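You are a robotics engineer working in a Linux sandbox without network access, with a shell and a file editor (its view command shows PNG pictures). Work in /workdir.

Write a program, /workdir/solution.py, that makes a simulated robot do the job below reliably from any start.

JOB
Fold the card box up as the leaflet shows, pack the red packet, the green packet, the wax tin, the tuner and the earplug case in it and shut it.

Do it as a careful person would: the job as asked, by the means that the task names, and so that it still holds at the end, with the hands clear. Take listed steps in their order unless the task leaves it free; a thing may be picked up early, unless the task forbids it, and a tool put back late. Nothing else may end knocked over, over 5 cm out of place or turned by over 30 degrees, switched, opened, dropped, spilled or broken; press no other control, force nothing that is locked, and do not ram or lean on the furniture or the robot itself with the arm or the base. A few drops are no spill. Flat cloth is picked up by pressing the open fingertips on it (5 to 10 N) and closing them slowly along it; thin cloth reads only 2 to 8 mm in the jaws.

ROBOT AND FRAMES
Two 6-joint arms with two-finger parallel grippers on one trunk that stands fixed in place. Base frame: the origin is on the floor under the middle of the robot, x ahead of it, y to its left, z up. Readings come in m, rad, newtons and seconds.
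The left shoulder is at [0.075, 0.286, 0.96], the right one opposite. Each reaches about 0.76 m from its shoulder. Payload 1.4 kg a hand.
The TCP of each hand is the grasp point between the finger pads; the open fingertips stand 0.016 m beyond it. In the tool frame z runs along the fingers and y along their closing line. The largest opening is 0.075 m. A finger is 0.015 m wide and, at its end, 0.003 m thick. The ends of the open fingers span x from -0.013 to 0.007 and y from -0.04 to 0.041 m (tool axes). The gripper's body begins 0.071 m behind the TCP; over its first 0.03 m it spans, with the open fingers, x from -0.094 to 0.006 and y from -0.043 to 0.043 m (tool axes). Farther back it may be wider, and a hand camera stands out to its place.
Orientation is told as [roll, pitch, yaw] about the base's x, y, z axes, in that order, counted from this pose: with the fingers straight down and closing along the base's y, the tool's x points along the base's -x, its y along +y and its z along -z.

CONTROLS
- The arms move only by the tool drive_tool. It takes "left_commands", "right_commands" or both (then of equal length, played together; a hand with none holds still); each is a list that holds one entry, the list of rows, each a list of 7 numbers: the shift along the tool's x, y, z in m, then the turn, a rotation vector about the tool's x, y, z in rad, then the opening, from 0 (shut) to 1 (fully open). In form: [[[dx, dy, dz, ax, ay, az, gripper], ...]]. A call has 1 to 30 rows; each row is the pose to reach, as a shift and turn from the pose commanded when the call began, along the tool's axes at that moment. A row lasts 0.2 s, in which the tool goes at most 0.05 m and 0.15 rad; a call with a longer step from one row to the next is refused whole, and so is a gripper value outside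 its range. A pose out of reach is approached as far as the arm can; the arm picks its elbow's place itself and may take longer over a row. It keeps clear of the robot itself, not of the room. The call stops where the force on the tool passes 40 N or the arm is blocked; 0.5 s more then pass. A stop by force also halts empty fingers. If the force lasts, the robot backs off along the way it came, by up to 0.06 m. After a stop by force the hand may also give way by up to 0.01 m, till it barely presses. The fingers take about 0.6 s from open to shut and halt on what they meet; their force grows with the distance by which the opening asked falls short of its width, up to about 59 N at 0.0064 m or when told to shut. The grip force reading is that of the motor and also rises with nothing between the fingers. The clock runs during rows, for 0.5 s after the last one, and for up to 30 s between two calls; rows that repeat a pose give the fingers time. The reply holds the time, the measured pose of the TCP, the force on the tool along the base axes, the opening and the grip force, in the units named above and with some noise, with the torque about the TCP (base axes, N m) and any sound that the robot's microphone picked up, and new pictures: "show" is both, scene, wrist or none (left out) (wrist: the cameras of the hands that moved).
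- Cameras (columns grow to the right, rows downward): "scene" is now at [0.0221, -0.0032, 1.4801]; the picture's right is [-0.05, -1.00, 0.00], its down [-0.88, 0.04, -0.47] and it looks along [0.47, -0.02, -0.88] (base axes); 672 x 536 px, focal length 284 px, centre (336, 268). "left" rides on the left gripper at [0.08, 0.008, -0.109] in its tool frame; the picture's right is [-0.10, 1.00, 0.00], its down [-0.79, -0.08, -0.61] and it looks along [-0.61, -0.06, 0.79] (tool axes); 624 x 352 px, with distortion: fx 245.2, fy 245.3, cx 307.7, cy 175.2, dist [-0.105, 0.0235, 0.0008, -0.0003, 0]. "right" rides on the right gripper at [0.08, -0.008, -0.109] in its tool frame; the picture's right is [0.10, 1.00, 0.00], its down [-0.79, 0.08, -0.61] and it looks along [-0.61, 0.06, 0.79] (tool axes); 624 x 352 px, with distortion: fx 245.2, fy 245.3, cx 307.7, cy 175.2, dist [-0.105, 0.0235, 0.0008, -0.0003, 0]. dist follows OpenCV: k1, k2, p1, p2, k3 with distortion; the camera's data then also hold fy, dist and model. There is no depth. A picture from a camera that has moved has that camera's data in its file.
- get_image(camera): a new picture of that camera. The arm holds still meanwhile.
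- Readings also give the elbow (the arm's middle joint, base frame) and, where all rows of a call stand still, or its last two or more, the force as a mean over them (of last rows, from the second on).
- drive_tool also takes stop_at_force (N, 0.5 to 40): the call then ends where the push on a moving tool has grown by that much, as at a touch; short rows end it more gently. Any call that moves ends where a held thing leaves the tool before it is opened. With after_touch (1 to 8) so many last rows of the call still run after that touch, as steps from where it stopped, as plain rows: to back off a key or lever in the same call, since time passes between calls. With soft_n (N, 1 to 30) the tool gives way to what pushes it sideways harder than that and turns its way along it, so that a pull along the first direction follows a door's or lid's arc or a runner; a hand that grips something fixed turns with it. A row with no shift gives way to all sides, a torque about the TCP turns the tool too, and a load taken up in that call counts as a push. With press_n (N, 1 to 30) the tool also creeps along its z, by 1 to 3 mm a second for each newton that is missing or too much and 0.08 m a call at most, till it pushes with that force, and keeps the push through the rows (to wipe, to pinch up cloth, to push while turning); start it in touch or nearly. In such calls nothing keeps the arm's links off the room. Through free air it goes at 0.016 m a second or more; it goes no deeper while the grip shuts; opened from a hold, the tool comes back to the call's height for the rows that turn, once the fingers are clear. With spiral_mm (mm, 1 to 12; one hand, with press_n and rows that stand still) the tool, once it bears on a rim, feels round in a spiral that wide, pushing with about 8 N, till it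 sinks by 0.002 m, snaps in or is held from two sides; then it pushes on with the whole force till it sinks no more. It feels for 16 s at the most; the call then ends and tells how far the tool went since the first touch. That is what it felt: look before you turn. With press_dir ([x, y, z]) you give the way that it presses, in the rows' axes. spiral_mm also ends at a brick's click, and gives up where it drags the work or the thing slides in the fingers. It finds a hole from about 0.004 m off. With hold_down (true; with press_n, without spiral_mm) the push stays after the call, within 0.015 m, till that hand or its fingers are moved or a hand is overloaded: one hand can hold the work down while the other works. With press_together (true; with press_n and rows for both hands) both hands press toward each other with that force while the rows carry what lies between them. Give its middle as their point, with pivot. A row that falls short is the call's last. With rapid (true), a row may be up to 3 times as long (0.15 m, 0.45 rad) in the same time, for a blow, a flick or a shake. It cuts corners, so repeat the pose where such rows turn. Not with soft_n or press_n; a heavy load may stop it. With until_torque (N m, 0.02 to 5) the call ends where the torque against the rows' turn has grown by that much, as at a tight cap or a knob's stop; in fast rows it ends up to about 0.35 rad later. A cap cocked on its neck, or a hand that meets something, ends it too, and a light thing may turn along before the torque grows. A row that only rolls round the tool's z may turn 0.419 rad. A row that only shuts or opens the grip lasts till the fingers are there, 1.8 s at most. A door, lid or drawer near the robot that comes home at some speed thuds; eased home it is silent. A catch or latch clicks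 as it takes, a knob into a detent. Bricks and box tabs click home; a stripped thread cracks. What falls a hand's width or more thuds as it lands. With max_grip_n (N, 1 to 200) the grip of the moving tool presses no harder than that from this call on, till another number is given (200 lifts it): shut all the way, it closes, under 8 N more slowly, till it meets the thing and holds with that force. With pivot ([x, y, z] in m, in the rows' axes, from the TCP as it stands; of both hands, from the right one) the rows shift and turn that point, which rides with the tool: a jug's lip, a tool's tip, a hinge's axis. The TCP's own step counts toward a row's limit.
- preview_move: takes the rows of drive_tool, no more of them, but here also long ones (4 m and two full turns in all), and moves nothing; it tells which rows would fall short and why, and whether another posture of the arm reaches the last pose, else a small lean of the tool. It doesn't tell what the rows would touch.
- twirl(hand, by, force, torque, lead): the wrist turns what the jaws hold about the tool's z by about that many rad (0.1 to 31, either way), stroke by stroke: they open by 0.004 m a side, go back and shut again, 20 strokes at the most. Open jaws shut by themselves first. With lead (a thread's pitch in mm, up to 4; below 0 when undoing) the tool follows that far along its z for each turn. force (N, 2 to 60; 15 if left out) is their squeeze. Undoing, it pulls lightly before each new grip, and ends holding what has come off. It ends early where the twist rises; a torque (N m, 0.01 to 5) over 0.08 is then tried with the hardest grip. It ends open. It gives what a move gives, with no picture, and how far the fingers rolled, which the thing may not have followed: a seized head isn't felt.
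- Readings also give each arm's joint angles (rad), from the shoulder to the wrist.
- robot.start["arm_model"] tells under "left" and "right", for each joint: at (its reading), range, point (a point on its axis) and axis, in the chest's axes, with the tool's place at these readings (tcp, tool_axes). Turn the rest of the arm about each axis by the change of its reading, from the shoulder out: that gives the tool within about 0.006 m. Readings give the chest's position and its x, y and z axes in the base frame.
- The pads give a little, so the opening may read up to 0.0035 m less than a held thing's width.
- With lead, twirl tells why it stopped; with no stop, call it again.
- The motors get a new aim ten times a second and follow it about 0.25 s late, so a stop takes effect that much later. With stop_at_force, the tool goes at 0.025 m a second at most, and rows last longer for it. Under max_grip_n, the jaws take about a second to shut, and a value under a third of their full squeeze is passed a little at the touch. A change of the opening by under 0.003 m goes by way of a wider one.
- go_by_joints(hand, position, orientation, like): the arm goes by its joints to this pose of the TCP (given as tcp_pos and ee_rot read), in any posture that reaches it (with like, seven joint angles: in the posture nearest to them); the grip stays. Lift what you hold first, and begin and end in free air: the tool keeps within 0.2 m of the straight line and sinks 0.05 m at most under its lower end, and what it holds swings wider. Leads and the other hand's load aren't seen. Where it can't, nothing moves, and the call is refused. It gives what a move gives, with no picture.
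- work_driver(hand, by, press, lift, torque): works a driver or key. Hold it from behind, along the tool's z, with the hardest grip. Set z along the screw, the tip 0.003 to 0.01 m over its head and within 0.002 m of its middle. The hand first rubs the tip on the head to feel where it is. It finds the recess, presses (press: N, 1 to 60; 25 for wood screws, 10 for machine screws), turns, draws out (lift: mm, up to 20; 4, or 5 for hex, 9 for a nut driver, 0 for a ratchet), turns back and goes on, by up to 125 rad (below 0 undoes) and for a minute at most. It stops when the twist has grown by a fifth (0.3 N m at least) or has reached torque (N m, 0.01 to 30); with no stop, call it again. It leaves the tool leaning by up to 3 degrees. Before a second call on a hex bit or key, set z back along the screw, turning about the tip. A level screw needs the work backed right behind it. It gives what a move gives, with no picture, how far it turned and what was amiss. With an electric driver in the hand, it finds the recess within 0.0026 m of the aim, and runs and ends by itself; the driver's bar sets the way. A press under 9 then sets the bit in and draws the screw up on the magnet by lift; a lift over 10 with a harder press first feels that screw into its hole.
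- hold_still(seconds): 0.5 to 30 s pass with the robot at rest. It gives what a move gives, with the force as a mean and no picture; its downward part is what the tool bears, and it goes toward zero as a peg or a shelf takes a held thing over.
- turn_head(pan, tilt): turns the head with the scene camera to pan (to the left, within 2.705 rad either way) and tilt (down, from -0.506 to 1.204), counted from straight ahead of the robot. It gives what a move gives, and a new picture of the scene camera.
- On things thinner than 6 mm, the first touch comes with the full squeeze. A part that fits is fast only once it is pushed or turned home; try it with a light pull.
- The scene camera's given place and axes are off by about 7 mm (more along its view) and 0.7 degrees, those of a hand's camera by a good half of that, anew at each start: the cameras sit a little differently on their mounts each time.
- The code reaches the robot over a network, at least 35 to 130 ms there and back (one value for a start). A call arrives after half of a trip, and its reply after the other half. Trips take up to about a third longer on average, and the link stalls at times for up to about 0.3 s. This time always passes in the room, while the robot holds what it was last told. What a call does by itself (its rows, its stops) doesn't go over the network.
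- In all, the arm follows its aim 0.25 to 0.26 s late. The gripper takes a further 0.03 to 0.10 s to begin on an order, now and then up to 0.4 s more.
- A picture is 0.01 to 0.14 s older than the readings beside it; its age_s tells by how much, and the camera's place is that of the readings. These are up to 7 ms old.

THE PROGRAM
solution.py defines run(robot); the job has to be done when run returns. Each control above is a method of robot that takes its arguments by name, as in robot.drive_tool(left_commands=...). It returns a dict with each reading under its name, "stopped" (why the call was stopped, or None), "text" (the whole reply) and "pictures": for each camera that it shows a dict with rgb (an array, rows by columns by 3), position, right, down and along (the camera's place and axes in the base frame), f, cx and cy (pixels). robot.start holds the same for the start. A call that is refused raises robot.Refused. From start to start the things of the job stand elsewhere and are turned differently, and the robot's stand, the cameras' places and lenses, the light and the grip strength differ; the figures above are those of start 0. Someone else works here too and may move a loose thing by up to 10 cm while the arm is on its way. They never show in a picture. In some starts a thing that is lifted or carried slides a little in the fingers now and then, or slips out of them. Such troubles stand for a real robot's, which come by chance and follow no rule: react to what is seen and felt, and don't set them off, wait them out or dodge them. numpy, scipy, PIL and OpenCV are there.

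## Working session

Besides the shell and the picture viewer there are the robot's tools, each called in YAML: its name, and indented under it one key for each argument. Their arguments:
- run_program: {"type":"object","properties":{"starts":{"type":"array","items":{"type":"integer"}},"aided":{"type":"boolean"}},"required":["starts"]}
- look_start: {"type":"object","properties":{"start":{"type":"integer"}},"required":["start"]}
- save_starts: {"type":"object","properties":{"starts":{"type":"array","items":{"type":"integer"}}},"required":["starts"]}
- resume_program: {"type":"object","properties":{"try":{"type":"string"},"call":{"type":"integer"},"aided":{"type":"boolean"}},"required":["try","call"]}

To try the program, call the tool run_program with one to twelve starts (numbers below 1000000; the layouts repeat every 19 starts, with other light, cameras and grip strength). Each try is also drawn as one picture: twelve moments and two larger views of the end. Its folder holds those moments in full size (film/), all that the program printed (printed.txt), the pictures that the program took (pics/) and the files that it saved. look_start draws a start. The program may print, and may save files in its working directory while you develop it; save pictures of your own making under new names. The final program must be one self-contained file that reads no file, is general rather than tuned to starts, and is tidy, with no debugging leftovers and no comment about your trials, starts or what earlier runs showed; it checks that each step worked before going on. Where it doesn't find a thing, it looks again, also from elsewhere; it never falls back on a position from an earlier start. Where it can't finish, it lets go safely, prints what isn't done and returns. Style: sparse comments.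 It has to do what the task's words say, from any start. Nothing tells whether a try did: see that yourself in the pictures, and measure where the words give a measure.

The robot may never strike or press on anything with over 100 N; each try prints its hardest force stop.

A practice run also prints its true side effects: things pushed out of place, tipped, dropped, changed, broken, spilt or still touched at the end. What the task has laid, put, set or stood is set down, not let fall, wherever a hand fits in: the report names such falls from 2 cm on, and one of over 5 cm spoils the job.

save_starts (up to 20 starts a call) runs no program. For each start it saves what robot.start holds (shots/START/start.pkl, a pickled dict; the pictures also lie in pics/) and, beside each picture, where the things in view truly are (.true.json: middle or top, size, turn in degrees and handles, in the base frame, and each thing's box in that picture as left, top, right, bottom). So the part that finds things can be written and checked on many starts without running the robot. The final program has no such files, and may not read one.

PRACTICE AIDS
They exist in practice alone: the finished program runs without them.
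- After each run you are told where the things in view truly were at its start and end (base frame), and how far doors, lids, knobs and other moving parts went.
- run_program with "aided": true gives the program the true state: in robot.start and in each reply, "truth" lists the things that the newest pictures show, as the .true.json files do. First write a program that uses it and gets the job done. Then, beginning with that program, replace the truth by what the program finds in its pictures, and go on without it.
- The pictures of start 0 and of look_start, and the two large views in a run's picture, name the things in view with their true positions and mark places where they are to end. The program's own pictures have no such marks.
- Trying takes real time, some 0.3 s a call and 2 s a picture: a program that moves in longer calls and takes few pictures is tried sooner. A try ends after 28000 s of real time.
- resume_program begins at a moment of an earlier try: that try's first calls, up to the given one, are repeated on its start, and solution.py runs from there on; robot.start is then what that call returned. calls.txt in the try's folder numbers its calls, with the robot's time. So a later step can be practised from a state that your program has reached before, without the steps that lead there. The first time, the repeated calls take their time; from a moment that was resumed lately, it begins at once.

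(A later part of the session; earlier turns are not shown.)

```bash
cd /workdir && cat src/p1_arm.py src/p2_motion.py
```

```text
"""Fold a card mailer box from its flat blank, pack five things in it and shut it."""
import collections
import contextlib
import functools
import itertools
import re

import cv2
import numpy as np
from scipy.ndimage import gaussian_filter1d
from scipy.optimize import least_squares
from scipy.spatial import ConvexHull
from scipy.spatial.transform import Rotation

TABLE = 0.72
TABLE_FROM = 0.275
FINGERTIP = 0.016
OPENING = 0.075
UP = np.array([0.0, 0.0, 1.0])
DOWN = np.diag([-1.0, 1.0, -1.0])
LIMITS = np.array([[-2.583, 3.019], [-1.535, 2.059], [0.035, 3.054],
                   [-1.535, 1.535], [0.035, 3.106], [-2.059, 2.059]])
STIFFNESS = np.array([80.0, 80.0, 85.0, 12.0, 11.0, 11.0])


class Trouble(Exception):
    """An attempt at a step did not work."""


class Failure(Exception):
    """A step cannot be done."""


def vec(*v):
    return np.array(v, float)


def unit(v):
    return v / np.linalg.norm(v, axis=-1, keepdims=True)


def rotv(v):
    return cv2.Rodrigues(np.asarray(v, float))[0]


def rotvec(R):
    return Rotation.from_matrix(R).as_rotvec()


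def rx(deg):
    return rotv([np.radians(deg), 0, 0])


def ry(deg):
    return rotv([0, np.radians(deg), 0])


def rz(deg):
    return rotv([0, 0, np.radians(deg)])


def wrap(deg, period=360):
    return (deg + period / 2) % period - period / 2


def cross(a, b):
    return vec(a[1] * b[2] - a[2] * b[1], a[2] * b[0] - a[0] * b[2], a[0] * b[1] - a[1] * b[0])


class Arm:
    """Kinematics of one arm, and the difference between where it reads and where it is."""

    # joint offsets, base shift, base tilt, sag of the joints, camera shift, camera turn
    PRIOR = np.r_[[0] * 11, 0.01, 0.015, 0.05, 0.1, 0.1, [0] * 6]
    SPREAD = np.r_[[0.04] * 6, [0.02] * 3, [0.005] * 2, 0.008, 0.01, 0.03, 0.04, 0.1, [0.005] * 3, [0.007] * 3]

    def __init__(self, name):
        self.name = name
        self.side = 1.0 if name == 'left' else -1.0
        self.base = vec(0.06, 0.3 * self.side, 0.96)
        self.error, self.mount, self.hidden = self.PRIOR.copy(), None, 0

    @property
    def root(self):
        return self.base + self.error[6:9]

    def bearing(self, p):
        return np.degrees(np.arctan2(p[1] - self.root[1], p[0] - self.root[0]))

    def joints(self, p, R):
        """Joint angles for a read pose, and their margin to the limits."""
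        wrist = p - R @ [0.044, 0, 0.1663] - self.base
        az = np.arctan2(wrist[1], wrist[0])
        out, z = vec(np.cos(az), np.sin(az), 0), R[:, 2]
        lean = np.arcsin(max(-1, min(1, z[1] * out[0] - z[0] * out[1])))
        pitch = np.arctan2(z @ out, z[2]) % (2 * np.pi)
        u, v = wrist @ out - 0.02 - 0.074 * np.sin(pitch), wrist[2] - 0.074 * np.cos(pitch)
        c = (u * u + v * v - 0.264 ** 2 - 0.2523 ** 2) / (2 * 0.264 * 0.2523)
        bend = np.arccos(max(-1, min(1, c)))
        lift = np.arctan2(u, v) - np.arctan2(0.2523 * np.sin(bend), 0.264 + 0.2523 * np.cos(bend))
        x = np.cos(pitch) * out - np.sin(pitch) * UP
        roll = np.arctan2(cross(x, R[:, 0]) @ z, x @ R[:, 0])
        q = vec(-self.side * az, lift, bend + 0.2402, pitch - lift - bend - 0.2402,
                np.pi / 2 + self.side * lean, -self.side * roll)
        return q, min((q - LIMITS[:, 0]).min(), (LIMITS[:, 1] - q).min(), (0.99 - c) * 2)

    def chain(self, q):
        """Tool pose and the places of shoulder, elbow and both wrist joints."""
        out = vec(np.cos(q[0]), -self.side * np.sin(q[0]), 0)

        def way(a):
            return np.sin(a) * out + np.cos(a) * UP
        shoulder = self.base + 0.02 * out
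        elbow = shoulder + 0.264 * way(q[1])
        fore = elbow + 0.2523 * way(q[1] + q[2] - 0.2402)
        pitch, lean = q[1] + q[2] + q[3], self.side * (q[4] - np.pi / 2)
        wrist = fore + 0.074 * way(pitch)
        z = np.cos(lean) * way(pitch) + np.sin(lean) * cross(UP, out)
        x = rotv(-self.side * q[5] * z) @ way(pitch + np.pi / 2)
        R = np.array([x, cross(z, x), z]).T
        return wrist + R @ [0.044, 0, 0.1663], R, (shoulder, elbow, fore, wrist)

    def levers(self, q):
        """Lever of the hand's weight about each joint but the first."""
        _, R, (shoulder, elbow, fore, wrist) = self.chain(q)
        across = cross(UP, unit(shoulder - self.base))
        weight = wrist + R @ [0.015, 0, 0.06]
        axes = (across, across, across, self.side * cross(unit(wrist - fore), across), -self.side * R[:, 2])
        return np.array([-cross(a, weight - at)[2] for a, at in zip(axes, (shoulder, elbow, fore, wrist, wrist))])

    def placed(self, q, levers, error):
        p, R, _ = self.chain(q + error[:6] + np.r_[0, error[11:16] * levers])
        tilt = rotv([error[9], error[10], 0])
        return self.base + tilt @ (p - self.base) + error[6:9], tilt @ R

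    def camera(self, p, R, error):
        return p + R @ (self.mount[0] + error[16:19]), R @ rotv(error[19:]) @ self.mount[1]

    def real(self, p, R):
        q = self.joints(p, R)[0]
        return self.placed(q, self.levers(q), self.error)

    def read(self, p, R):
        tilt = rotv([self.error[9], self.error[10], 0]).T
        q = self.joints(self.base + tilt @ (p - self.error[6:9] - self.base), tilt @ R)[0] - self.error[:6]
        return self.chain(q - np.r_[0, self.error[11:16] * self.levers(q)])[:2]

    def margin(self, p, R):
        return min(self.joints(p - self.error[6:9], R)[1] + 0.02, self.joints(*self.read(p, R))[1])

    def as_far_as(self, poses):
        """The part of a path that is in reach."""
        return list(itertools.takewhile(lambda pose: self.margin(*pose[:2]) > 0, poses))

    def pushing(self, pose, force, at, torque=np.zeros(3)):
        """The pose to command so that the soft arm stays at this one while it pushes with a force at a point."""
        q = self.joints(*pose[:2])[0]
        (p, R, _), give = self.chain(q), np.zeros(6)
        for j, step in enumerate(np.eye(6) * 1e-5):
            moved, turned, _ = self.chain(q + step)
            spin = rotvec(turned @ R.T)
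            give[j] = (force @ (moved - p + cross(spin, at - p)) + torque @ spin) / 1e-5 / STIFFNESS[j]
        return (*self.chain(q + give)[:2], pose[2])

    def spheres(self, p, R, gap):
        """Rows of x, y, z and radius that cover the hand (but for its fingertips) and the forearm."""
        y = gap / 2
        hand = [(x, s * w, z, r) for s in (1, -1) for x, w, z, r in (
            (-0.002, y + 0.007, -0.035, 0.008), (-0.045, y + 0.007, -0.035, 0.008),
            (-0.008, y + 0.014, -0.06, 0.015), (-0.08, y + 0.01, -0.065, 0.015),
            (-0.01, 0.027, -0.086, 0.018), (-0.044, 0.027, -0.086, 0.018), (-0.078, 0.027, -0.086, 0.018))]
        hand += [(-0.044, 0, z, 0.03) for z in (-0.11, -0.14, -0.175)]
        hand = np.array(hand + [(0.088, 0.008 * self.side, -0.12, 0.024), (0.04, 0, -0.135, 0.01)])
        hand[:, :3] = hand[:, :3] @ R.T + p
        shoulder, elbow, fore, wrist = self.chain(self.joints(p, R)[0])[2]
        motor = wrist + 0.07 * cross(unit(wrist - fore), cross(UP, unit(shoulder - self.base)))
        links = [[*(fore + (elbow - fore) * t), 0.038] for t in np.arange(0, 1, 0.15)]
        return np.vstack([hand, [*motor, 0.038], [*wrist, 0.038], links])

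    def room(self, p, R, gap=OPENING):
        """Clearance of the arm from the table and from the robot's stand."""
        x, _, z, r = self.spheres(*self.read(p, R), gap).T
        stand = np.hypot(np.maximum(x - 0.168, 0), np.maximum(z - 0.865, 0)) - r
        return min(stand.min(), (self.spheres(p, R, gap)[:, 2] - r - TABLE).min())

    def ease(self, pose):
        """Below nought where a pose cannot be had, 1 where it is well clear of all limits."""
        return min(1, self.margin(*pose[:2]) / 0.15, (self.room(*pose) - 0.01) / 0.025)


# place, heading and lean of a parked hand
WATCH = {'left': ((0.29, 0.43, 0.9), -58, 28), 'right': ((0.27, -0.16, 0.92), 70, 34)}
ASIDE = {'left': ((0.25, 0.52, 0.95), 45, 0), 'right': ((0.3, -0.47, 0.93), -20, 0)}


class Hands:
    """Moves the hands to real poses; a pose is (TCP, tool axes, opening in m)."""

    def __init__(self, robot):
        self.robot = robot
        self.reply = robot.start
        self.arms = {h: Arm(h) for h in ('left', 'right')}
        self.sent = {h: self.reading(h) for h in self.arms}
        self.opening = {h: min(OPENING, self.gap(h)) for h in self.arms}
        self.lost, self.clicks, self.head = set(), 0, None
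        for h, arm in self.arms.items():
            view, (p, R) = View(robot.start['pictures'][h]), self.reading(h)
            arm.mount = R.T @ (view.eye - p), R.T @ view.axes

    def reading(self, h):
        return vec(*self.reply[h + '_tcp_pos']), Rotation.from_euler('xyz', self.reply[h + '_ee_rot']).as_matrix() @ DOWN

    def pose(self, h):
        return self.arms[h].real(*self.reading(h))

    def aim(self, h):
        return (*self.arms[h].real(*self.sent[h]), self.opening[h])

    def gap(self, h):
        return self.reply[h + '_finger_gap']

    def squeeze(self, h):
        return self.reply[h + '_gripper_force']

    def rows(self, paths, speed, turn):
        rows = {h: [] for h in paths}
        last = {h: self.aim(h) for h in paths}
        for i in range(max(map(len, paths.values()))):
            goal = {h: path[min(i, len(path) - 1)] for h, path in paths.items()}
            spin = {h: rotvec(last[h][1].T @ goal[h][1]) for h in paths}
            time = max(max(np.linalg.norm(goal[h][0] - last[h][0]) / speed, np.linalg.norm(spin[h]) / turn) for h in paths)
            count = max(1, int(np.ceil(time / 0.2)))
            for h in paths:
                (p, R, gap), (q, _, to) = last[h], goal[h]
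                rows[h] += [(p + (q - p) * t, R @ rotv(spin[h] * t), gap + (to - gap) * t)
                            for t in np.arange(1, count + 1) / count]
            last = goal
        return rows

    def move(self, paths, speed=0.2, turn=0.65, wait=0, anyhow=False, carrying=False, **options):
        """Drive the hands through their lists of poses."""
        rows = {h: part + part[-1:] * wait for h, part in self.rows(paths, speed, turn).items()}
        for h in rows:
            if not anyhow and min(self.arms[h].margin(p, R) for p, R, _ in rows[h]) < min(-0.01, self.arms[h].margin(*self.aim(h)[:2]) - 0.02):
                note('unreachable', *[(i, len(rows[h]), p * 1e3, np.degrees(self.arms[h].joints(p, R)[0])) for i, (p, R, _) in enumerate(rows[h]) if self.arms[h].margin(p, R) < -0.01][:1])
                raise Trouble(f'the {h} hand cannot reach')
        for i in range(0, len(rows[h]), 30):
            stopped = self.drive({h: [(*self.arms[h].read(p, R), gap) for p, R, gap in part[i:i + 30]]
                                  for h, part in rows.items()}, options)
            if stopped and 'left the tool' in stopped and not carrying:
                row = re.search(r'in row (\d+)', self.reply['text'])
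                done = min(i + (int(row[1]) if row else 30), len(rows[h]) - 1)
                return self.move({h: part[done:] for h, part in rows.items()}, 0.2, 0.65, **options)
            if stopped:
                raise Trouble(stopped)

    def drive(self, rows, options):
        commands = {}
        for h, part in rows.items():
            p0, R0 = self.sent[h]
            commands[h + '_commands'] = [[np.r_[R0.T @ (p - p0), rotvec(R0.T @ R), np.clip(gap / OPENING, 0, 1)].tolist()
                                          for p, R, gap in part]]
        try:
            self.reply = self.robot.drive_tool(**commands, **options)
        except self.robot.Refused as refusal:
            raise Trouble(f'a move was refused: {refusal}')
        for h, part in rows.items():
            self.sent[h], self.opening[h] = part[-1][:2], part[-1][2]
        self.listen()
        stopped = 'a move fell short' if 'out of reach' in self.reply['text'] else self.reply['stopped']
        if stopped:
            self.sent = {h: self.reading(h) for h in self.arms}
            self.lost = set(self.arms)
        return stopped

    def listen(self):
        self.clicks += ''.join(re.findall(r'heard.*', self.reply['text'])).count('click')

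    def hold(self, seconds):
        self.reply = {**self.reply, **self.robot.hold_still(seconds=seconds)}
        self.listen()

    def go(self, h, *poses, **options):
        return self.move({h: poses}, **options)

    def travel(self, h, pose, over=0.08, **options):
        """Go to a pose through free air, turning as the joints allow and keeping the TCP over a height."""
        arm, ends = self.arms[h], []
        for p, R, gap in (self.aim(h), pose):
            rise = max(0, TABLE + over - p[2])
            while rise > 0 and arm.margin(p + rise * UP, R) < 0.02:
                rise -= 0.01
            ends.append((p + max(0, rise) * UP, R, gap))
        a, b = (arm.joints(*arm.read(p, R))[0] for p, R, _ in ends)
        path = []
        for t in np.linspace(0, 1, int(np.abs(b - a).max() / 0.25) + 2)[1:-1]:
            p, R = arm.real(*arm.chain(a + (b - a) * t)[:2])
            dip = max(0, min(end[0][2] for end in ends) - p[2])
            path.append((p + dip * UP if arm.margin(p + dip * UP, R) > 0 else p, R, pose[2]))
        self.go(h, ends[0], *path, ends[1], pose, **options)

    def settle(self, h, pose, within=0.001, **options):
        """Go to a pose and take out what the joints' friction leaves; returns the pose commanded."""
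        p, R, gap = pose
        self.go(h, pose, speed=0.1, **options)
        for _ in range(4):
            at, axes = self.pose(h)
            if np.linalg.norm(pose[0] - at) < within:
                break
            p, R = p + 0.7 * (pose[0] - at), rotv(0.7 * rotvec(pose[1] @ axes.T)) @ R
            self.go(h, (p, R, gap), **options)
        return p, R, gap

    def park(self, h, aside=False):
        """Put a hand where its camera watches the work, or right out of the way."""
        p, heading, lean = (ASIDE if aside else WATCH)[h]
        pose = vec(*p), rz(heading) @ ry(-lean) @ DOWN, OPENING
        if np.linalg.norm(self.aim(h)[0] - p) > 0.0005:
            self.travel(h, pose, 0.14)
        if h in self.lost:
            # After a stop only a move by joints makes the commanded pose known again.
            p, R = self.sent[h] = self.arms[h].read(*pose[:2])
            try:
                self.reply = {**self.reply, **self.robot.go_by_joints(
                    hand=h, position=p.tolist(), orientation=Rotation.from_matrix(R @ DOWN).as_euler('xyz').tolist())}
                self.lost.discard(h)
            except self.robot.Refused:
                self.sent[h] = self.reading(h)

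    def withdraw(self):
        """Let go and get both hands clear, from wherever they are."""
        low = sorted((h for h in self.arms if np.linalg.norm(self.pose(h)[0] - WATCH[h][0]) > 0.03), reverse=True)
        for h in low:
            pose = *self.pose(h), min(OPENING, self.gap(h) + 0.02)
            for path in ([pose] * 4, [backed(pose, 0.04)], [raised(backed(pose, 0.04), 0.05)]):
                with contextlib.suppress(Trouble):
                    self.go(h, *path, speed=0.08, anyhow=True)
        for h in ('right', 'left') * 2:
            with contextlib.suppress(Trouble):
                self.park(h)

    def camera(self, h, p, R):
        """Where a hand's camera really is at a read pose."""
        arm = self.arms[h]
        return arm.camera(*arm.real(p, R), arm.error)

    def picture(self, name):
        self.reply = {**self.reply, **self.robot.get_image(camera=name)}
        view = View(self.reply['pictures'][name])
        if name in self.arms:
            view.eye, view.axes = self.camera(name, *self.reading(name))
            view.hidden = view.hidden + self.arms[name].hidden
        elif self.head:
            view.eye, view.axes = self.head
        for h in self.arms.keys() - {name}:
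            view.hide(self.arms[h].spheres(*self.pose(h), self.gap(h)))
        return view
```

```bash
cd /workdir && cat src/p3_box.py src/p4_vision.py src/p4b_track.py
```

```text
def mirrored(half):
    return half + [(-x, y) for x, y in half[::-1]]


def panel_table():
    """Each panel of the blank: parent, a point on its crease, the way it lies from there, outline (mm)."""
    table = {
        'floor': (None, (0, 0), (0, 1), mirrored([(91.5, -71.5), (91.5, 71.5)])),
        'front': ('floor', (0, -71.5), (0, -1), mirrored([(89.5, -116.5), (89.5, -71.5)])),
        'top': ('front', (0, -116.5), (0, -1), mirrored([(89, -123.5), (89, -116.5)])),
        'inner': ('top', (0, -123.5), (0, -1), mirrored(
            [(33, -166), (36, -169), (65, -169), (68, -166), (86.5, -166), (89, -123.5)])),
        'back': ('floor', (0, 71.5), (0, 1), mirrored([(89.5, 71.5), (89.5, 116.5)])),
        'lid': ('back', (0, 116.5), (0, 1), mirrored([(86.5, 116.5), (86.5, 249.5)])),
        'flap': ('lid', (0, 249.5), (0, 1), mirrored([(83, 249.5), (69, 287)]))}
    for s, side in ((1, 'right'), (-1, 'left')):
        for name, parent, (x, y), (u, v), outline in (
                ('side', 'floor', (91.5, 0), (1, 0), [(91.5, -68.5), (136.5, -68.5), (136.5, 68.5), (91.5, 68.5)]),
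                ('front ear', side + ' side', (115, -68.5), (0, -1),
                 [(94.5, -126.5), (125.5, -126.5), (135, -107), (135, -68.5), (94.5, -68.5)]),
                ('back ear', side + ' side', (115, 68.5), (0, 1),
                 [(94.5, 68.5), (135, 68.5), (135, 101), (123.5, 120.7), (94.5, 120.7)]),
                ('wing', 'lid', (86.5, 190), (1, 0),
                 [(86.5, 121), (100, 129), (110, 140), (118, 152), (124.5, 167), (124.5, 229), (86.5, 242.7)])):
            table[f'{side} {name}'] = (parent, (s * x, y), (s * u, v), [(s * a, b) for a, b in outline[::s]])
    return {name: (parent, vec(*at, 0) / 1000, vec(*way, 0), np.array(outline) / 1000)
            for name, (parent, at, way, outline) in table.items()}


PANELS = panel_table()
CARD = 0.003


def edge_points(name, step=0.005):
    """Points on a panel's free edges and on its crease: place, outward way, whether on the crease."""
    parent, at, way, outline = PANELS[name]
    rows = []
    for a, b in zip(outline, np.roll(outline, -1, 0)):
        length, along = np.linalg.norm(b - a), unit(b - a)
        out = vec(along[1], -along[0], 0)
        if any(p == name and w @ out > 0.999 for p, _, w, _ in PANELS.values()):
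            continue
        crease = parent is not None and way @ out < -0.999
        rows += [[*(a + along * s), 0, *out, crease] for s in np.arange(0.003, length - 0.002, step)]
    return np.array(rows).reshape(-1, 7)


def lineage(name):
    return [name] + lineage(PANELS[name][0]) if name else []


EDGES = {name: edge_points(name) for name in PANELS}
BOUNDS = {name: ConvexHull(panel[3]).equations for name, panel in PANELS.items()}
HANGS_ON = {name: np.array([name in lineage(other) for other in PANELS]) for name in PANELS}


class Box:
    """Where the floor lies (x, y in m; yaw in degrees) and how far each crease is folded (degrees)."""

    def __init__(self, x, y, yaw, **folds):
        self.state = {'x': x, 'y': y, 'yaw': yaw, **dict.fromkeys(PANELS, 0.0), **folds}
        self.frames = {'floor': (vec(x, y, TABLE + CARD / 2), rz(yaw))}

    def __getitem__(self, key):
        return self.state[key]

    def changed(self, changes):
        return Box(**{**self.state, **changes})

    @property
    def place(self):
        return vec(self['x'], self['y'], self['yaw'])

    def rim(self):
        """Points along the free edges, in the floor's frame."""
        home = self.changed({'x': 0, 'y': 0, 'yaw': 0})
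        frames = ((home.frame(name), e[e[:, 6] == 0, :3]) for name, e in EDGES.items())
        return np.vstack([points @ R.T + p for (p, R), points in frames])[::7]

    def frame(self, name='floor'):
        """Shift and turn that take a panel from the flat blank to where it is."""
        if name not in self.frames:
            parent, at, way, _ = PANELS[name]
            (p, R), fold = self.frame(parent), rotv(cross(way, UP) * np.radians(self[name]))
            self.frames[name] = p + R @ (at - fold @ at), R @ fold
        return self.frames[name]

    def corners(self, name):
        p, R = self.frame(name)
        return PANELS[name][3] @ R[:, :2].T + p

    def motion(self, key, points, panels):
        """How points on these panels move as one figure of the state grows."""
        if key in ('x', 'y'):
            return np.eye(3)['xy'.index(key)]
        if key == 'yaw':
            return np.radians(np.cross(UP, points - self.at(0, 0, 0)))
        (p, R), (_, at, way, _) = self.frame(key), PANELS[key]
        return np.radians(np.cross(R @ cross(way, UP), points - p - R @ at)) * HANGS_ON[key][panels, None]

    def at(self, x, y, z):
        """A point given in mm from the floor's middle, z from the table."""
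        return vec(self['x'], self['y'], TABLE) + rz(self['yaw']) @ vec(x, y, z) / 1000

    def edges(self, eye):
        """Edge points seen from a place: point, outward way, way along, whether a crease, whether on the outline, panel."""
        parts = []
        for i, (name, e) in enumerate(EDGES.items()):
            p, R = self.frame(name)
            face = np.tile(R[:, 2] * np.sign((eye - p) @ R[:, 2]) * CARD / 2, (len(e), 1))
            parts.append((e[:, :3] @ R.T + p + face, face, e[:, 3:6] @ R.T, e[:, [4, 3, 5]] * [-1, 1, 1] @ R.T, e[:, 6] > 0, np.full(len(e), i)))
        points, face, out, along, crease, panel = map(np.concatenate, zip(*parts))
        seen = self.depth(eye, points) > 1 - 0.004 / np.linalg.norm(points - eye, axis=1)
        behind = 2 * face * ((((eye - points) * out).sum(1) > 0) & (points[:, 2] > TABLE + FLATZ))[:, None]
        outline = np.isinf(self.depth(eye, points - behind + 0.008 * out)) & ~crease
        return [part[seen] for part in (points - behind * outline[:, None], out, along, crease, outline, panel)]

    def depth(self, eye, points):
        """How far along the rays from the eye to these points the card is met first."""
        nearest = np.full(len(points), np.inf)
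        for name in PANELS:
            p, R = self.frame(name)
            start, rays = (eye - p) @ R, (points - eye) @ R
            t = -start[2] / (rays[:, 2] + 1e-12)
            met = (start + t[:, None] * rays) * [1, 1, 0] + UP
            hit = ((BOUNDS[name] @ met.T).max(0) < 0) & (t > 0)
            nearest[hit] = np.minimum(nearest[hit], t[hit])
        return nearest
FLATZ = 1.5 * CARD


class View:
    """A picture with its camera."""

    def __init__(self, picture):
        self.eye = vec(*picture['position'])
        self.axes = Rotation.from_matrix(np.c_[picture['right'], picture['down'], picture['along']]).as_matrix()
        self.focal = vec(picture['f'], picture.get('fy', picture['f']))
        self.centre = vec(picture['cx'], picture['cy'])
        self.lens = picture.get('dist', np.zeros(5))
        self.rgb = cv2.GaussianBlur(picture['rgb'].astype(np.float32), (0, 0), 0.6)
        self.light = self.rgb.sum(2)
        self.brown = (self.rgb[..., 0] - self.rgb[..., 2]) / (self.light + 30)
        self.hidden = np.zeros_like(self.light)

    def project(self, points, nudge=np.zeros(6)):
        local = (points - self.eye - nudge[:3]) @ (rotv(nudge[3:]) @ self.axes)
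        depth = np.maximum(local[..., 2], 0.01)
        x, y = local[..., 0] / depth, local[..., 1] / depth
        k1, k2, p1, p2 = self.lens[:4]
        r2 = x * x + y * y
        gain = 1 + k1 * r2 + k2 * r2 * r2
        return self.centre + self.focal * np.stack([x * gain + 2 * p1 * x * y + p2 * (r2 + 2 * x * x),
                                                    y * gain + p1 * (r2 + 2 * y * y) + 2 * p2 * x * y], -1)

    def shift(self, nudge):
        self.eye, self.axes = self.eye + nudge[:3], rotv(nudge[3:]) @ self.axes

    def sees(self, pixels):
        inside = (pixels > 3).all(-1) & (pixels < vec(*self.light.shape[::-1]) - 4).all(-1)
        return inside & (sample(self.hidden, pixels) < 0.01)

    def hide(self, spheres):
        for *centre, radius in spheres:
            depth = (centre - self.eye) @ self.axes[:, 2]
            if depth > 0.1:
                cv2.circle(self.hidden, np.int32(self.project(vec(*centre)).clip(-9999, 9999)), int(self.focal[0] * (radius + 0.012) / depth), 1, -1)

    def shade(self):
        return np.dstack([np.log(self.light + 20), 4 * self.brown])

    def ridges(self):
        return edge_field(self.shade)

    def plan(self, image, low, high, step, z):
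        """The picture laid on a level plane; rows run along x and columns along y."""
        x, y = np.meshgrid(np.arange(low[0], high[0], step), np.arange(low[1], high[1], step), indexing='ij')
        return sample(image, self.project(np.stack([x, y, np.full_like(x, z)], -1)))


def sample(image, pixels):
    grid = np.clip(pixels, -9, 9999).astype(np.float32).reshape(len(pixels), -1, 2)
    found = cv2.remap(image, grid[..., 0], grid[..., 1], cv2.INTER_LINEAR, borderMode=cv2.BORDER_REPLICATE)
    return found.reshape(pixels.shape[:-1] + image.shape[2:])


def edge_field(shade):
    """For each pixel, how surely it lies on an edge, as a vector at twice that edge's angle."""
    shade = shade - 0.8 * cv2.GaussianBlur(shade, (0, 0), 4)
    u, v = (cv2.Sobel(shade, -1, *order, scale=1 / 8) for order in ((1, 0), (0, 1)))
    strongest = cv2.dilate((u * u + v * v).sum(2), np.ones((5, 5))) + 0.018 ** 2
    return np.dstack([(u * u - v * v).sum(2), (2 * u * v).sum(2)]) / strongest[..., None]


def find_outline(view, box, turns, pull=0.0):
    """Match the box's outline on the whole table, with a pull toward its last place; gives the box and a score."""
    step, low, half = 0.005, vec(-0.1, -0.5), 64
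    brown = view.plan(view.brown, low, (1.0, 0.9), step, TABLE)
    table, card = np.percentile(brown[80:150, 70:190], (20, 90))
    mask = np.clip((brown - table) / (card - table), 0, 1).astype(np.float32)
    mask[view.plan(view.hidden, low, (1.0, 0.9), step, TABLE) > 0] = 0.5
    places = low + (np.moveaxis(np.indices(np.subtract(mask.shape, 2 * half)), 0, -1) + half) * step
    handicap, best = pull * np.linalg.norm(places - box.place[:2], axis=2), (-np.inf, None)
    for turn in turns:
        turned, shape = box.changed({'yaw': box['yaw'] + turn}), np.zeros((2 * half + 1, 2 * half + 1), np.float32)
        for name in PANELS:
            rays = turned.corners(name) - view.eye
            corners = (view.eye + rays * (TABLE - view.eye[2]) / rays[:, 2:])[:, :2] - box.place[:2]
            cv2.fillPoly(shape, [np.int32(np.round((corners / step + half)[:, ::-1] * 16))], 1, shift=4)
        ring = cv2.dilate(shape, np.ones((7, 7))) - shape
        _, score, _, (j, i) = cv2.minMaxLoc(cv2.matchTemplate(mask, shape / shape.sum() - ring / ring.sum(), cv2.TM_CCORR) - handicap)
        if score > best[0]:
            best = score, turned.changed(dict(zip('xy', places[i, j])))
    return best[::-1]


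def edges_in(view, box):
    """The box's edges that a camera sees, with their pixels, outward normals and lengths in the picture."""
    points, out, along, crease, outline, panel = box.edges(view.eye)
    pixels = view.project(points)
    run = view.project(points + 0.001 * along) - pixels
    normal = unit(run[:, ::-1] * [1, -1] + 1e-9)
    normal *= np.sign(((view.project(points + 0.001 * out) - pixels) * normal).sum(1))[:, None]
    return points, outline, crease, panel, pixels, normal, np.linalg.norm(run, axis=1)


def match_edges(view, box, reach):
    """Seek the box's edges and creases in the picture, within reach pixels of where they should be."""
    points, outline, crease, panel, pixels, normal, _ = edges_in(view, box)
    lines = pixels[:, None] + normal[:, None] * np.arange(-reach - 2, reach + 2.1, 0.25)[None, :, None]
    light = np.log(sample(view.light, lines) + 1)
    fall = -gaussian_filter1d(sample(view.brown, lines), 4, order=1, mode='nearest') / 0.004
    dip = gaussian_filter1d(light, 8, order=2, mode='nearest', truncate=8) / 0.00025
    change = np.hypot(gaussian_filter1d(light, 3, order=1, mode='nearest') / 0.008, fall)
    flat = points[:, 2] < TABLE + 1.5 * CARD
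    flat &= ~crease | (np.abs([box[name] for name in PANELS])[panel] < 30)
    score = np.where(flat[:, None], np.where(crease[:, None], dip, fall), change)[:, 8:-8]
    best, each = score.argmax(1), np.arange(len(score))
    found = lines[each, best + 8]
    good = (score[each, best] > 1) & (best > 0) & (best < score.shape[1] - 1) & view.sees(found) & view.sees(pixels)
    good &= np.where(crease, flat & (reach <= 10), outline | (reach <= 4))
    return points[good], found[good], normal[good], panel[good]


def align_camera(view, box, shift, turn, reaches):
    """Correct the camera by the flat blank; returns the covariance of its pose, or None."""
    for reach in reaches:
        points, found, normal, _ = match_edges(view, box, reach)
        if len(points) < 60:
            return None
        fit = least_squares(lambda n: np.r_[((view.project(points, n) - found) * normal).sum(1), n[:3] / shift, n[3:] / turn],
                            np.zeros(6), loss='cauchy', f_scale=reach / 6, x_scale=0.02)
        view.shift(fit.x)
    if np.median(np.abs(fit.fun)) > 0.5 or len(points) < 150:
        return None
    return np.linalg.inv(fit.jac.T @ fit.jac)


def swing_camera(view, box):
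    """Turn a badly known camera roughly onto the blank."""
    points, out, _, _, keep, _ = box.edges(view.eye)
    inner, outer = (points - 0.01 * out)[keep], (points + 0.01 * out)[keep]

    def contrast(nudge):
        a, b = view.project(inner, nudge), view.project(outer, nudge)
        return ((sample(view.brown, a) - sample(view.brown, b)) * (view.sees(a) & view.sees(b))).sum()
    turns = np.radians(np.arange(-12, 12.1, 1.5))
    view.shift(max((np.r_[0, 0, 0, view.axes @ [a, b, 0]] for a in turns for b in turns), key=contrast))


def gripper_mask(views):
    """The pixels that stay dark in all of a hand's pictures."""
    light = np.median([v.light / np.median(v.light[:150]) for v in views], 0)
    dark = light < (np.percentile(light[170:, 200:420], 25) + np.median(light[60:110, 220:400])) / 2
    _, parts = cv2.connectedComponents(dark.astype(np.uint8))
    gripper = parts == np.bincount(parts[-50:, 225:400][dark[-50:, 225:400]], minlength=1).argmax()
    return cv2.dilate(cv2.morphologyEx(gripper.astype(np.float32), cv2.MORPH_CLOSE, np.ones((25, 25))), np.ones((9, 9)))


def survey_poses(arm, box, count):
    """Varied poses from which the hand's camera sees much of the blank."""
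    rng, found = np.random.default_rng(0), []
    for _ in range(1500):
        target = box.at(rng.uniform(-70, 70), rng.uniform(-110, 130), 0)
        R = rz(arm.bearing(target)) @ ry(rng.uniform(-40, 25)) @ rx(rng.uniform(-45, 45)) @ rz(rng.uniform(-100, 100)) @ DOWN
        look, camera = R @ [-0.61, 0, 0.79], R @ [0.08, 0, -0.109]
        p = target + look * (rng.uniform(0.08, 0.13) + camera[2]) / min(look[2], -0.1) - camera
        if look[2] < -0.55 and arm.joints(p, R)[1] > 0.25 and arm.room(p, R) > 0.045:
            found.append((p, R, OPENING))
            if len(found) == 80:
                break
    if len(found) < count:
        raise Trouble(f'the {arm.name} hand cannot look at the blank')
    joints = np.array([arm.joints(p, R)[0] for p, R, _ in found]) * [1.5, 1.5, 1, 1, 1, 0.6]
    chosen = [0]
    while len(chosen) < count:
        chosen.append(np.linalg.norm(joints[:, None] - joints[chosen], axis=2).min(1).argmax())
    return [found[i] for i in sorted(chosen, key=lambda i: joints[i, 5])]


def fit_arm(arm, sightings):
    """The errors of an arm that explain where its camera was seen to be; strays are left out."""
    def misfit(error):
        parts = [(error - arm.PRIOR) / arm.SPREAD]
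        for q, levers, eye, axes, weight in sightings:
            p, R = arm.camera(*arm.placed(q, levers, error), error)
            parts.append(weight @ np.r_[p - eye, cv2.Rodrigues(R @ axes.T)[0][:, 0]])
        return np.concatenate(parts)
    error = arm.error
    while len(sightings) >= 4:
        fit = least_squares(misfit, error, x_scale=0.01, ftol=1e-3)
        error, off = fit.x, np.sqrt((fit.fun[len(error):].reshape(-1, 6) ** 2).mean(1))
        if off.max() < 2.5:
            note('cal', arm.name, len(off), off.mean(), 'off', np.degrees(fit.x[:6]), 'base', fit.x[6:9] * 1e3, 'sag', fit.x[11:16] * 100, 'cam', fit.x[16:19] * 1e3)
            return error, len(sightings)
        del sightings[off.argmax()]
    raise Trouble(f'the {arm.name} camera does not make out the blank')


def calibrate(hands, h, box):
    """Find an arm's errors from its camera's pictures of the flat blank."""
    arm, shots = hands.arms[h], []
    for pose in survey_poses(arm, box, 11):
        with contextlib.suppress(Trouble):
            hands.travel(h, pose, wait=2)
            shots.append((hands.picture(h), *hands.reading(h)))
    if len(shots) < 6:
        raise Trouble(f'the {h} hand cannot look at the blank')
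    arm.hidden = gripper_mask([view for view, _, _ in shots])
    for rough in (True, False):
        sightings = []
        for view, p, R in shots:
            view.hidden, (view.eye, view.axes) = arm.hidden, hands.camera(h, p, R)
            if rough:
                swing_camera(view, box)
            spread = align_camera(view, box, 0.02, 0.1, (24, 16, 10, 6, 4) if rough else (10, 6, 4, 3))
            if spread is not None:
                q = arm.joints(p, R)[0]
                weight = np.linalg.inv(np.linalg.cholesky(spread + np.diag([0.0005] * 3 + [0.0015] * 3) ** 2))
                sightings.append((q, arm.levers(q), view.eye, view.axes, weight))
        arm.error, count = fit_arm(arm, sightings)
    if count < 7:
        raise Trouble(f'the pictures of the {h} camera disagree')


PLACE = ['x', 'y', 'yaw']


def refine(views, box, spreads, reaches):
    """Fit the box's state to the edges in the pictures; spreads tells how far each figure may be off."""
    keys, start = list(spreads), box
    scale = vec(*spreads.values())
    for reach in reaches:
        rows, gaps = [], []
        for view in views:
            points, found, normal, panel = match_edges(view, box, reach)
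            pixels = view.project(points)
            rows.append(np.array([((view.project(points + 1e-3 * box.motion(key, points, panel)) - pixels) * normal).sum(1)
                                  for key in keys]).T * 1e3 * scale)
            gaps.append(((found - pixels) * normal).sum(1))
        rows, gaps, step = np.vstack(rows), np.concatenate(gaps), np.zeros(len(keys))
        moved = vec(*(box[key] - start[key] for key in keys)) / scale
        for width in (reach / 2, reach / 4, reach / 6):
            weight = 1 / (1 + ((gaps - rows @ step) / width) ** 2)
            step = np.linalg.solve(rows.T * weight @ rows + np.eye(len(keys)), rows.T @ (weight * gaps) - moved)
        box = box.changed({key: box[key] + by for key, by in zip(keys, step * scale)})
    return box


def silhouette(view, box):
    shape = np.zeros(view.light.shape, np.uint8)
    for name in PANELS:
        cv2.fillConvexPoly(shape, np.int32(view.project(box.corners(name)).clip(-2000, 2000) * 16), 1, shift=4)
    return shape


def card_map(view, box):
    """From 1 where the picture has the card's colour to -1 where it has not."""
    shape = silhouette(view, box)
    near = (cv2.dilate(shape, np.ones((41, 41))) > 0) & (view.hidden == 0)
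    table, card = np.percentile(view.brown[near], (15, 80)) if near.any() else (0, 1)
    level = (view.brown - table) / (card - table + 1e-6)
    return np.clip(np.minimum(4 * level - 2, 9 - 4 * level), -1, 1) * (view.hidden == 0)


def support(views, maps, box):
    """How well the pictures bear out the box's edges and outline."""
    total = sum(0.06 * cards[silhouette(view, box) > 0].sum() for view, cards in zip(views, maps))
    for view in views:
        _, _, crease, _, pixels, normal, length = edges_in(view, box)
        (u, v), (a, b) = normal.T, sample(view.ridges, pixels).T
        total += ((np.maximum(0, a * (u * u - v * v) + b * 2 * u * v) - 0.25) * np.sqrt(np.minimum(length, 0.7)))[view.sees(pixels) & ~crease].sum()
    return total


def track(views, box, unsure, loose):
    """The box as the pictures show it; unsure creases may stand at any angle, loose ones may have given a little."""
    place = {'x': 0.01, 'y': 0.01, 'yaw': 3}
    found = find_outline(views[0], box, range(-30, 31, 3), 1.0)[0]
    maps = [card_map(view, found) for view in views[:2]]
    box = max((refine(views[:1], guess, place, (6, 4, 3)) for guess in (box, found)), key=lambda guess: support(views, maps, guess))
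    for name in sorted(unsure, key=lambda name: len(lineage(name))) * (1 + (len(unsure) > 1)):
        angles = np.r_[box[name], np.arange(0, 94, 2) if name in ('back', 'lid') else np.arange(0, 118, 4)]
        scores = [support(views, maps, box.changed({name: angle})) - 0.02 * abs(angle - box[name]) for angle in angles]
        box = refine(views, box.changed({name: angles[np.argmax(scores)]}), {**place, name: 5}, (3,))
    for name in loose:
        give = max(range(-30, 19, 6), key=lambda by: support(views, maps, box.changed({name: box[name] + by})) - 12 * (by != 0))
        box = box.changed({name: box[name] + give})
    return refine(views, box, {**place, **dict.fromkeys(loose, 0.25), **dict.fromkeys(unsure, 4)}, (4, 3, 2))
```

```bash
cd /workdir && cat src/p5_moves.py src/p5b_push.py; cat S.sh L.sh T.sh t19.py dry.py
```

```text
def tool_axes(fingers, closing):
    return np.c_[cross(closing, fingers), closing, fingers]


def tip_pose(tips, fingers, closing, gap):
    return tips - FINGERTIP * fingers, tool_axes(fingers, closing), gap


def raised(pose, by):
    return pose[0] + by * UP, pose[1], pose[2]


def backed(pose, by):
    return pose[0] - by * pose[1][:, 2], pose[1], pose[2]


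def opened(pose, gap):
    return pose[0], pose[1], gap


def off_table(pose):
    p, R, gap = pose
    lowest = p[2] + FINGERTIP * R[2, 2] - 0.007 * abs(R[2, 0]) - (gap / 2 + 0.003) * abs(R[2, 1])
    return raised(pose, max(0, TABLE + 0.002 - lowest))


def swing(start, end, step=12):
    return np.linspace(start, end, int(abs(end - start) / step) + 2)


class Crease:
    """Poses of a hand at one spot of a crease whose parent panel lies on the table."""

    def __init__(self, arm, box, name, spot, length):
        p, R = box.frame()
        self.arm, self.length = arm, length
        self.place, self.way = p + R @ vec(*spot, 0) / 1000, R @ PANELS[name][2]
        self.flip = np.sign(cross(UP, self.way) @ (arm.base - self.place))
        self.slant = max(range(0, 31, 5), key=lambda slant: min(
            0.15, *(arm.margin(*self.hand(self.place + r * self.ray(a), a, 0, slant)[:2]) for a, r in ((36, 0.06), (150, 0.02)))))

    def ray(self, angle):
        return np.cos(np.radians(angle)) * self.way + np.sin(np.radians(angle)) * UP

    def hand(self, tips, angle, gap, slant=None):
        slant = np.radians(self.slant if slant is None else slant)
        back = np.cos(slant) * self.ray(angle) + np.sin(slant) * self.flip * cross(UP, self.way)
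        return tip_pose(tips, -back, self.flip * self.ray(angle - 90), gap)

    def pinch(self, angle, press, spare=0.0):
        """One fingertip presses just inside the crease, the other is at the flap's edge."""
        sink = 0.00015 * press * UP
        inner = self.place - (0.002 + min(spare, 0.005)) * self.way + CARD / 2 * UP - sink
        outer = self.place + (self.length + spare) * self.ray(angle) + CARD / 2 * self.ray(angle - 90) - 0.67 * sink
        tilt = np.degrees(np.arcsin(unit(outer - inner)[2]))
        return self.arm.pushing(self.hand((inner + outer) / 2, 90 + tilt, np.linalg.norm(outer - inner), 0), -press * UP, inner)

    def grip(self, angle, radius, gap=0.0):
        """The pads on both faces of the flap."""
        return self.hand(self.place + radius * self.ray(angle), angle, gap)


def carried(pose, box, places):
    """The poses of a hand that slides the box through places given as x, y and yaw."""
    p, R, gap = pose
    path, last = [], vec(box['x'], box['y'], box['yaw'])
    for place in places:
        for x, y, yaw in np.linspace(last, place, len(swing(last[2], place[2])))[1:]:
            turn = rz(yaw - box['yaw'])
            path.append((vec(x, y, TABLE) + turn @ (p - box.at(0, 0, 0)), turn @ R, gap))
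        last = place
    return path


def station(arm, spot, bearing, radius, yaw):
    """The box's place that has a spot of it at a bearing and radius from an arm, turned by yaw from that bearing."""
    centre = arm.root + rz(bearing) @ vec(radius, 0, 0) - rz(bearing + yaw) @ vec(*spot, 0) / 1000
    return vec(centre[0], centre[1], bearing + yaw)


def on_inner_wall(crease, front, top, inner, reach, off=0.0):
    total = front + top + inner
    return (crease.place + 0.045 * crease.ray(front) + 0.007 * crease.ray(front + top)
            + reach * crease.ray(total) + off * crease.ray(total - 90))


def sprung(angle):
    """Where a crease comes to rest after it was bent this far."""
    return max(0, 0.58 * angle - 8)


class Clutter:
    """How far each place of the table is from the other things on it."""

    LOW, HIGH, STEP = vec(0.0, -0.5), vec(1.0, 0.8), 0.005

    def __init__(self, view, box):
        shade = np.log(view.rgb + 25)
        busy = cv2.morphologyEx(shade, cv2.MORPH_GRADIENT, np.ones((3, 3))).max(2)
        taken = np.uint8(view.plan(busy, self.LOW, self.HIGH, self.STEP, TABLE) > 0.25)
        card = np.zeros_like(taken)
        for _, _, _, outline in PANELS.values():
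            cv2.fillPoly(card, [np.int32(self.cells(np.array([box.at(x, y, 0) for x, y in outline * 1000])))], 1)
        taken[cv2.dilate(card, np.ones((7, 7))) > 0] = 0
        taken[:int(TABLE_FROM / self.STEP)] = 0
        self.distance = cv2.distanceTransform(1 - taken, cv2.DIST_L2, 5) * self.STEP

    def cells(self, points):
        return ((points[..., :2] - self.LOW) / self.STEP)[..., ::-1]

    def gap(self, points):
        i, j = (np.clip(np.int32((points[..., k] - self.LOW[k]) / self.STEP), 0, n - 1) for k, n in enumerate(self.distance.shape))
        return self.distance[i, j]

    def crowding(self, places, rim):
        """How much of an outline lies on or near other things when the box is at these places."""
        return np.maximum(0, 1 - self.gap(spread_out(places, rim)) / 0.02).mean(-1)


def spread_out(places, points):
    """Points of the box's frame on the table, for each row of x, y and yaw."""
    flat = (points[..., 0] + 1j * points[..., 1]) * np.exp(1j * np.radians(places[..., 2:]))
    return places[..., None, :2] + np.stack([flat.real, flat.imag], -1)


def pushes():
    """Ways to push the flat blank by an edge: the spot, the way inward, and the places it then goes through."""
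    balance, gyration, found = vec(0, 0.054, 0), 0.132, []
    spots = [((136.5, y), (-1, 0)) for y in (-88, -45, 0, 45, 85)] + [((124.5, 200), (-1, 0)), ((87.5, -148), (-1, 0))]
    spots += [((x, 287), (0, -1)) for x in (12, 50)] + [((x, -167), (0, 1)) for x in (12, 50)]
    for (at, way), s, skew, length in itertools.product(spots, (1, -1), (-0.18, 0.18), (0.025, 0.05, 0.08, 0.12, 0.17, 0.22)):
        spot, inward = vec(s * at[0], at[1], 0) / 1000, vec(s * way[0], way[1], 0)
        force = inward + skew * cross(UP, inward)
        spin = cross(spot - balance, force)[2] / gyration ** 2
        pole = balance + cross(UP, force) / spin
        turns = np.linspace(0, np.degrees(length / np.linalg.norm(spot - pole)) * np.sign(spin), 5)
        found.append((spot, inward, [[*(pole - rz(a) @ pole)[:2], a] for a in turns]))
    return [np.array(part) for part in zip(*found)]


def plan_push(arm, box, clutter):
    """The first of up to three pushes that bring the blank to its first station, as the fingertip's path."""
    spots, inward, steps = pushes()
    places, costs, firsts, best = box.place[None], np.zeros(1), None, (np.inf, 0)
    for _ in range(3):
        ways = np.concatenate([spread_out(places[:, None], steps), places[:, None, None, 2:] + steps[..., 2:]], -1)
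        tips = spread_out(ways[:, :, [0, 0, 1, 2, 3, 4]], (spots[:, None] - inward[:, None] * np.c_[[0.022] + [0.004] * 5])[:, :, None])[..., 0, :]
        reach = np.linalg.norm(tips - arm.root[:2], axis=-1)
        barred = (reach < 0.21) | (reach > 0.57) | (tips[..., 0] < TABLE_FROM) | (clutter.gap(tips) < 0.025)
        barred = barred.any(-1) | ((reach[..., 1:] > 0.46) & (np.diff(reach) > 0.4 * np.linalg.norm(np.diff(tips, axis=2), axis=-1))).any(-1)
        cost = costs[:, None] + 1 + 100 * barred + 25 * clutter.crowding(ways[:, :, 1:], box.rim()).sum(-1)
        cost = (cost + np.maximum(0, np.maximum(200 * (TABLE_FROM + 0.03 - ways[..., 0]), 30 * (ways[..., 1] - 0.3))).max(-1)).ravel()
        if firsts is None:
            paths, firsts = tips[0], np.arange(len(spots))
        else:
            firsts = np.repeat(firsts, len(spots))
        places = ways[:, :, -1].reshape(-1, 3)
        total = cost + np.interp(off_first_station(arm, places), (0, 0.65, 1.2, 12), (0, 0.5, 10, 55))
        order = np.argsort(total)
        best = min(best, (total[order[0]], firsts[order[0]]))
        keep = order[np.sort(np.unique(np.round(places[order] / [0.04, 0.04, 15]), axis=0, return_index=True)[1])[:30]]
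        places, costs, firsts = places[keep], cost[keep], firsts[keep]
    note('plan', best[0]); PLAN[:] = [steps[best[1]]]
    if best[0] > 100:
        raise Trouble('the blank cannot be pushed into place')
    return np.c_[paths[best[1]], np.full(6, TABLE)]


def off_first_station(arm, places):
    """How far the left side's crease is from lying along a ray from the arm, in easy reach; up to 1 will do."""
    spot = spread_out(places, vec(-0.0915, 0.02)[None])[..., 0, :] - arm.root[:2]
    bearing = np.degrees(np.arctan2(spot[..., 1], spot[..., 0]))
    return np.linalg.norm([(np.linalg.norm(spot, axis=-1) - 0.335) / 0.048, (bearing + 13) / 19,
                           wrap(places[..., 2] + 92 - bearing) / 17], 4, axis=0)
PLAN = []
for d in $(ls -d /workdir/runs/* | tail -${1:-1}); do echo "== $(basename $d): $(grep '^@' $d/log.txt | cut -d' ' -f2- | sed -E 's/packing the //; s/ the (top of the )?front wall//' | uniq -c | awk '{n=$1; $1=""; k=substr($0,2); e=1; if(k~/side|bending|locking|^back/) e=2; if(k~/flap|wing/) e=3; if(n!=e) printf "%s x%d, ",k,n}') flats $(grep -c ^flat $d/log.txt)"; grep -E 'TROUBLE|ERR|unreach|missing' $d/log.txt | sed -E 's/  +/ /g; s/the force on the tool passed its limit a?/FORCE/' | cut -c1-150 | uniq -c | head -8; echo $(grep '  seen' $d/log.txt | sed -E 's/.*true//; s/\.[0-9]? */ /g; s/ +/ /g; s/\[ /[/; s/ \]/]/') '|' $(tail -3 $d/log.txt | grep -v ERR); done
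for d in $(ls -d /workdir/runs/* | tail -${1:-1}); do echo "== $(basename $d)"; sed -E 's/  +/ /g; s/\[ /[/g' $d/log.txt; done
awk -v a=$2 -v b=$3 '$1>=a && $1<=b' /workdir/runs/$1/trace.txt | cut -c1-${4:-260}
from t18 import *
def cases(names):
  for run in sorted(glob.glob('runs/07[79]*')+glob.glob('runs/08*')):
    old=set()
    for f in sorted(glob.glob(run+'/seek*.pkl'))[:18]:
        v,d=loads(f); box=Box(**d['box']); tb=d['things'].get('card box'); sc=d['camera']=='scene'
        for n in names:
            if n not in d['things']: continue
            tt=d['things'][n]; tp=box.at(0,0,0)+vec(*tt['centre'])-vec(*tb['centre']); inbox=np.linalg.norm(tp[:2]-box.place[:2])<.09
            if not sc and (inbox or d['asked'][0].name!=n or np.linalg.norm(tp[:2]-d['asked'][0].place[:2])>.1 or not v.sees(v.project(Thing(n,tp,0).outline())).all()): continue
            if (n,sc,inbox) in old: continue
            old.add((n,sc,inbox))
            yield f,v,d,n,tp,tt,inbox,([find_tray(v)]+[box.place]*int(inbox) if sc else [d['asked'][0].place])
def test(C):
    S=collections.defaultdict(list); bad=[]; t0=time.time()
    for f,v,d,n,tp,tt,inbox,likely in C:
        t=find_thing(v,d['grey'],Thing(n,d['asked'][0].place,0),d['reach'],likely)
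        e=(np.linalg.norm(t.place[:2]-tp[:2])*1e3,0 if t.round else abs(wrap(t.yaw-tt['yaw'],90 if n[0]=='e' else 180)),t.score) if t else (999,99,0)
        if e[0]>18 or e[1]>15: bad.append(f"{f[5:8]}.{f[14:-12]}{d['camera'][0]}{'B'*int(inbox)}{n[:3]} {e[0]:.0f}/{e[1]:.0f}/{e[2]:.2f}")
        else: S[d['camera'][0]+'B'*int(inbox)+n[:3]].append(e[2])
    print(bad,{k:(len(a),round(float(min(a)),2),round(float(np.median(a)),2)) for k,a in S.items()},round((time.time()-t0)/len(C),1))
if __name__=='__main__':
    C=list(cases(['tuner']))
    for q in ([0,0,0],[.7,0,0],[.7,.8,0],[.7,.8,1],[.7,1,1]): P[:]=q; print(q); test(C)
import dev,traceback
dev.MODE[0]='dry'; dev.Hands.picture=lambda s,n:None
import exp
dev.MODE[0]='dry'
dev.note=exp.note=lambda *a:a[0] in('unreachable','TROUBLE') and print(*a)
r=dev.Fake(); s=dev.Spy(r)
try: (exp.dry if hasattr(exp,'dry') else exp.main)(s); print('dry ok',r.rows*.2,'s',s.n,'calls')
except Exception as e: print('DRY ERR',[f'{f.name}:{f.lineno}' for f in traceback.extract_tb(e.__traceback__)][1:],repr(e))
```

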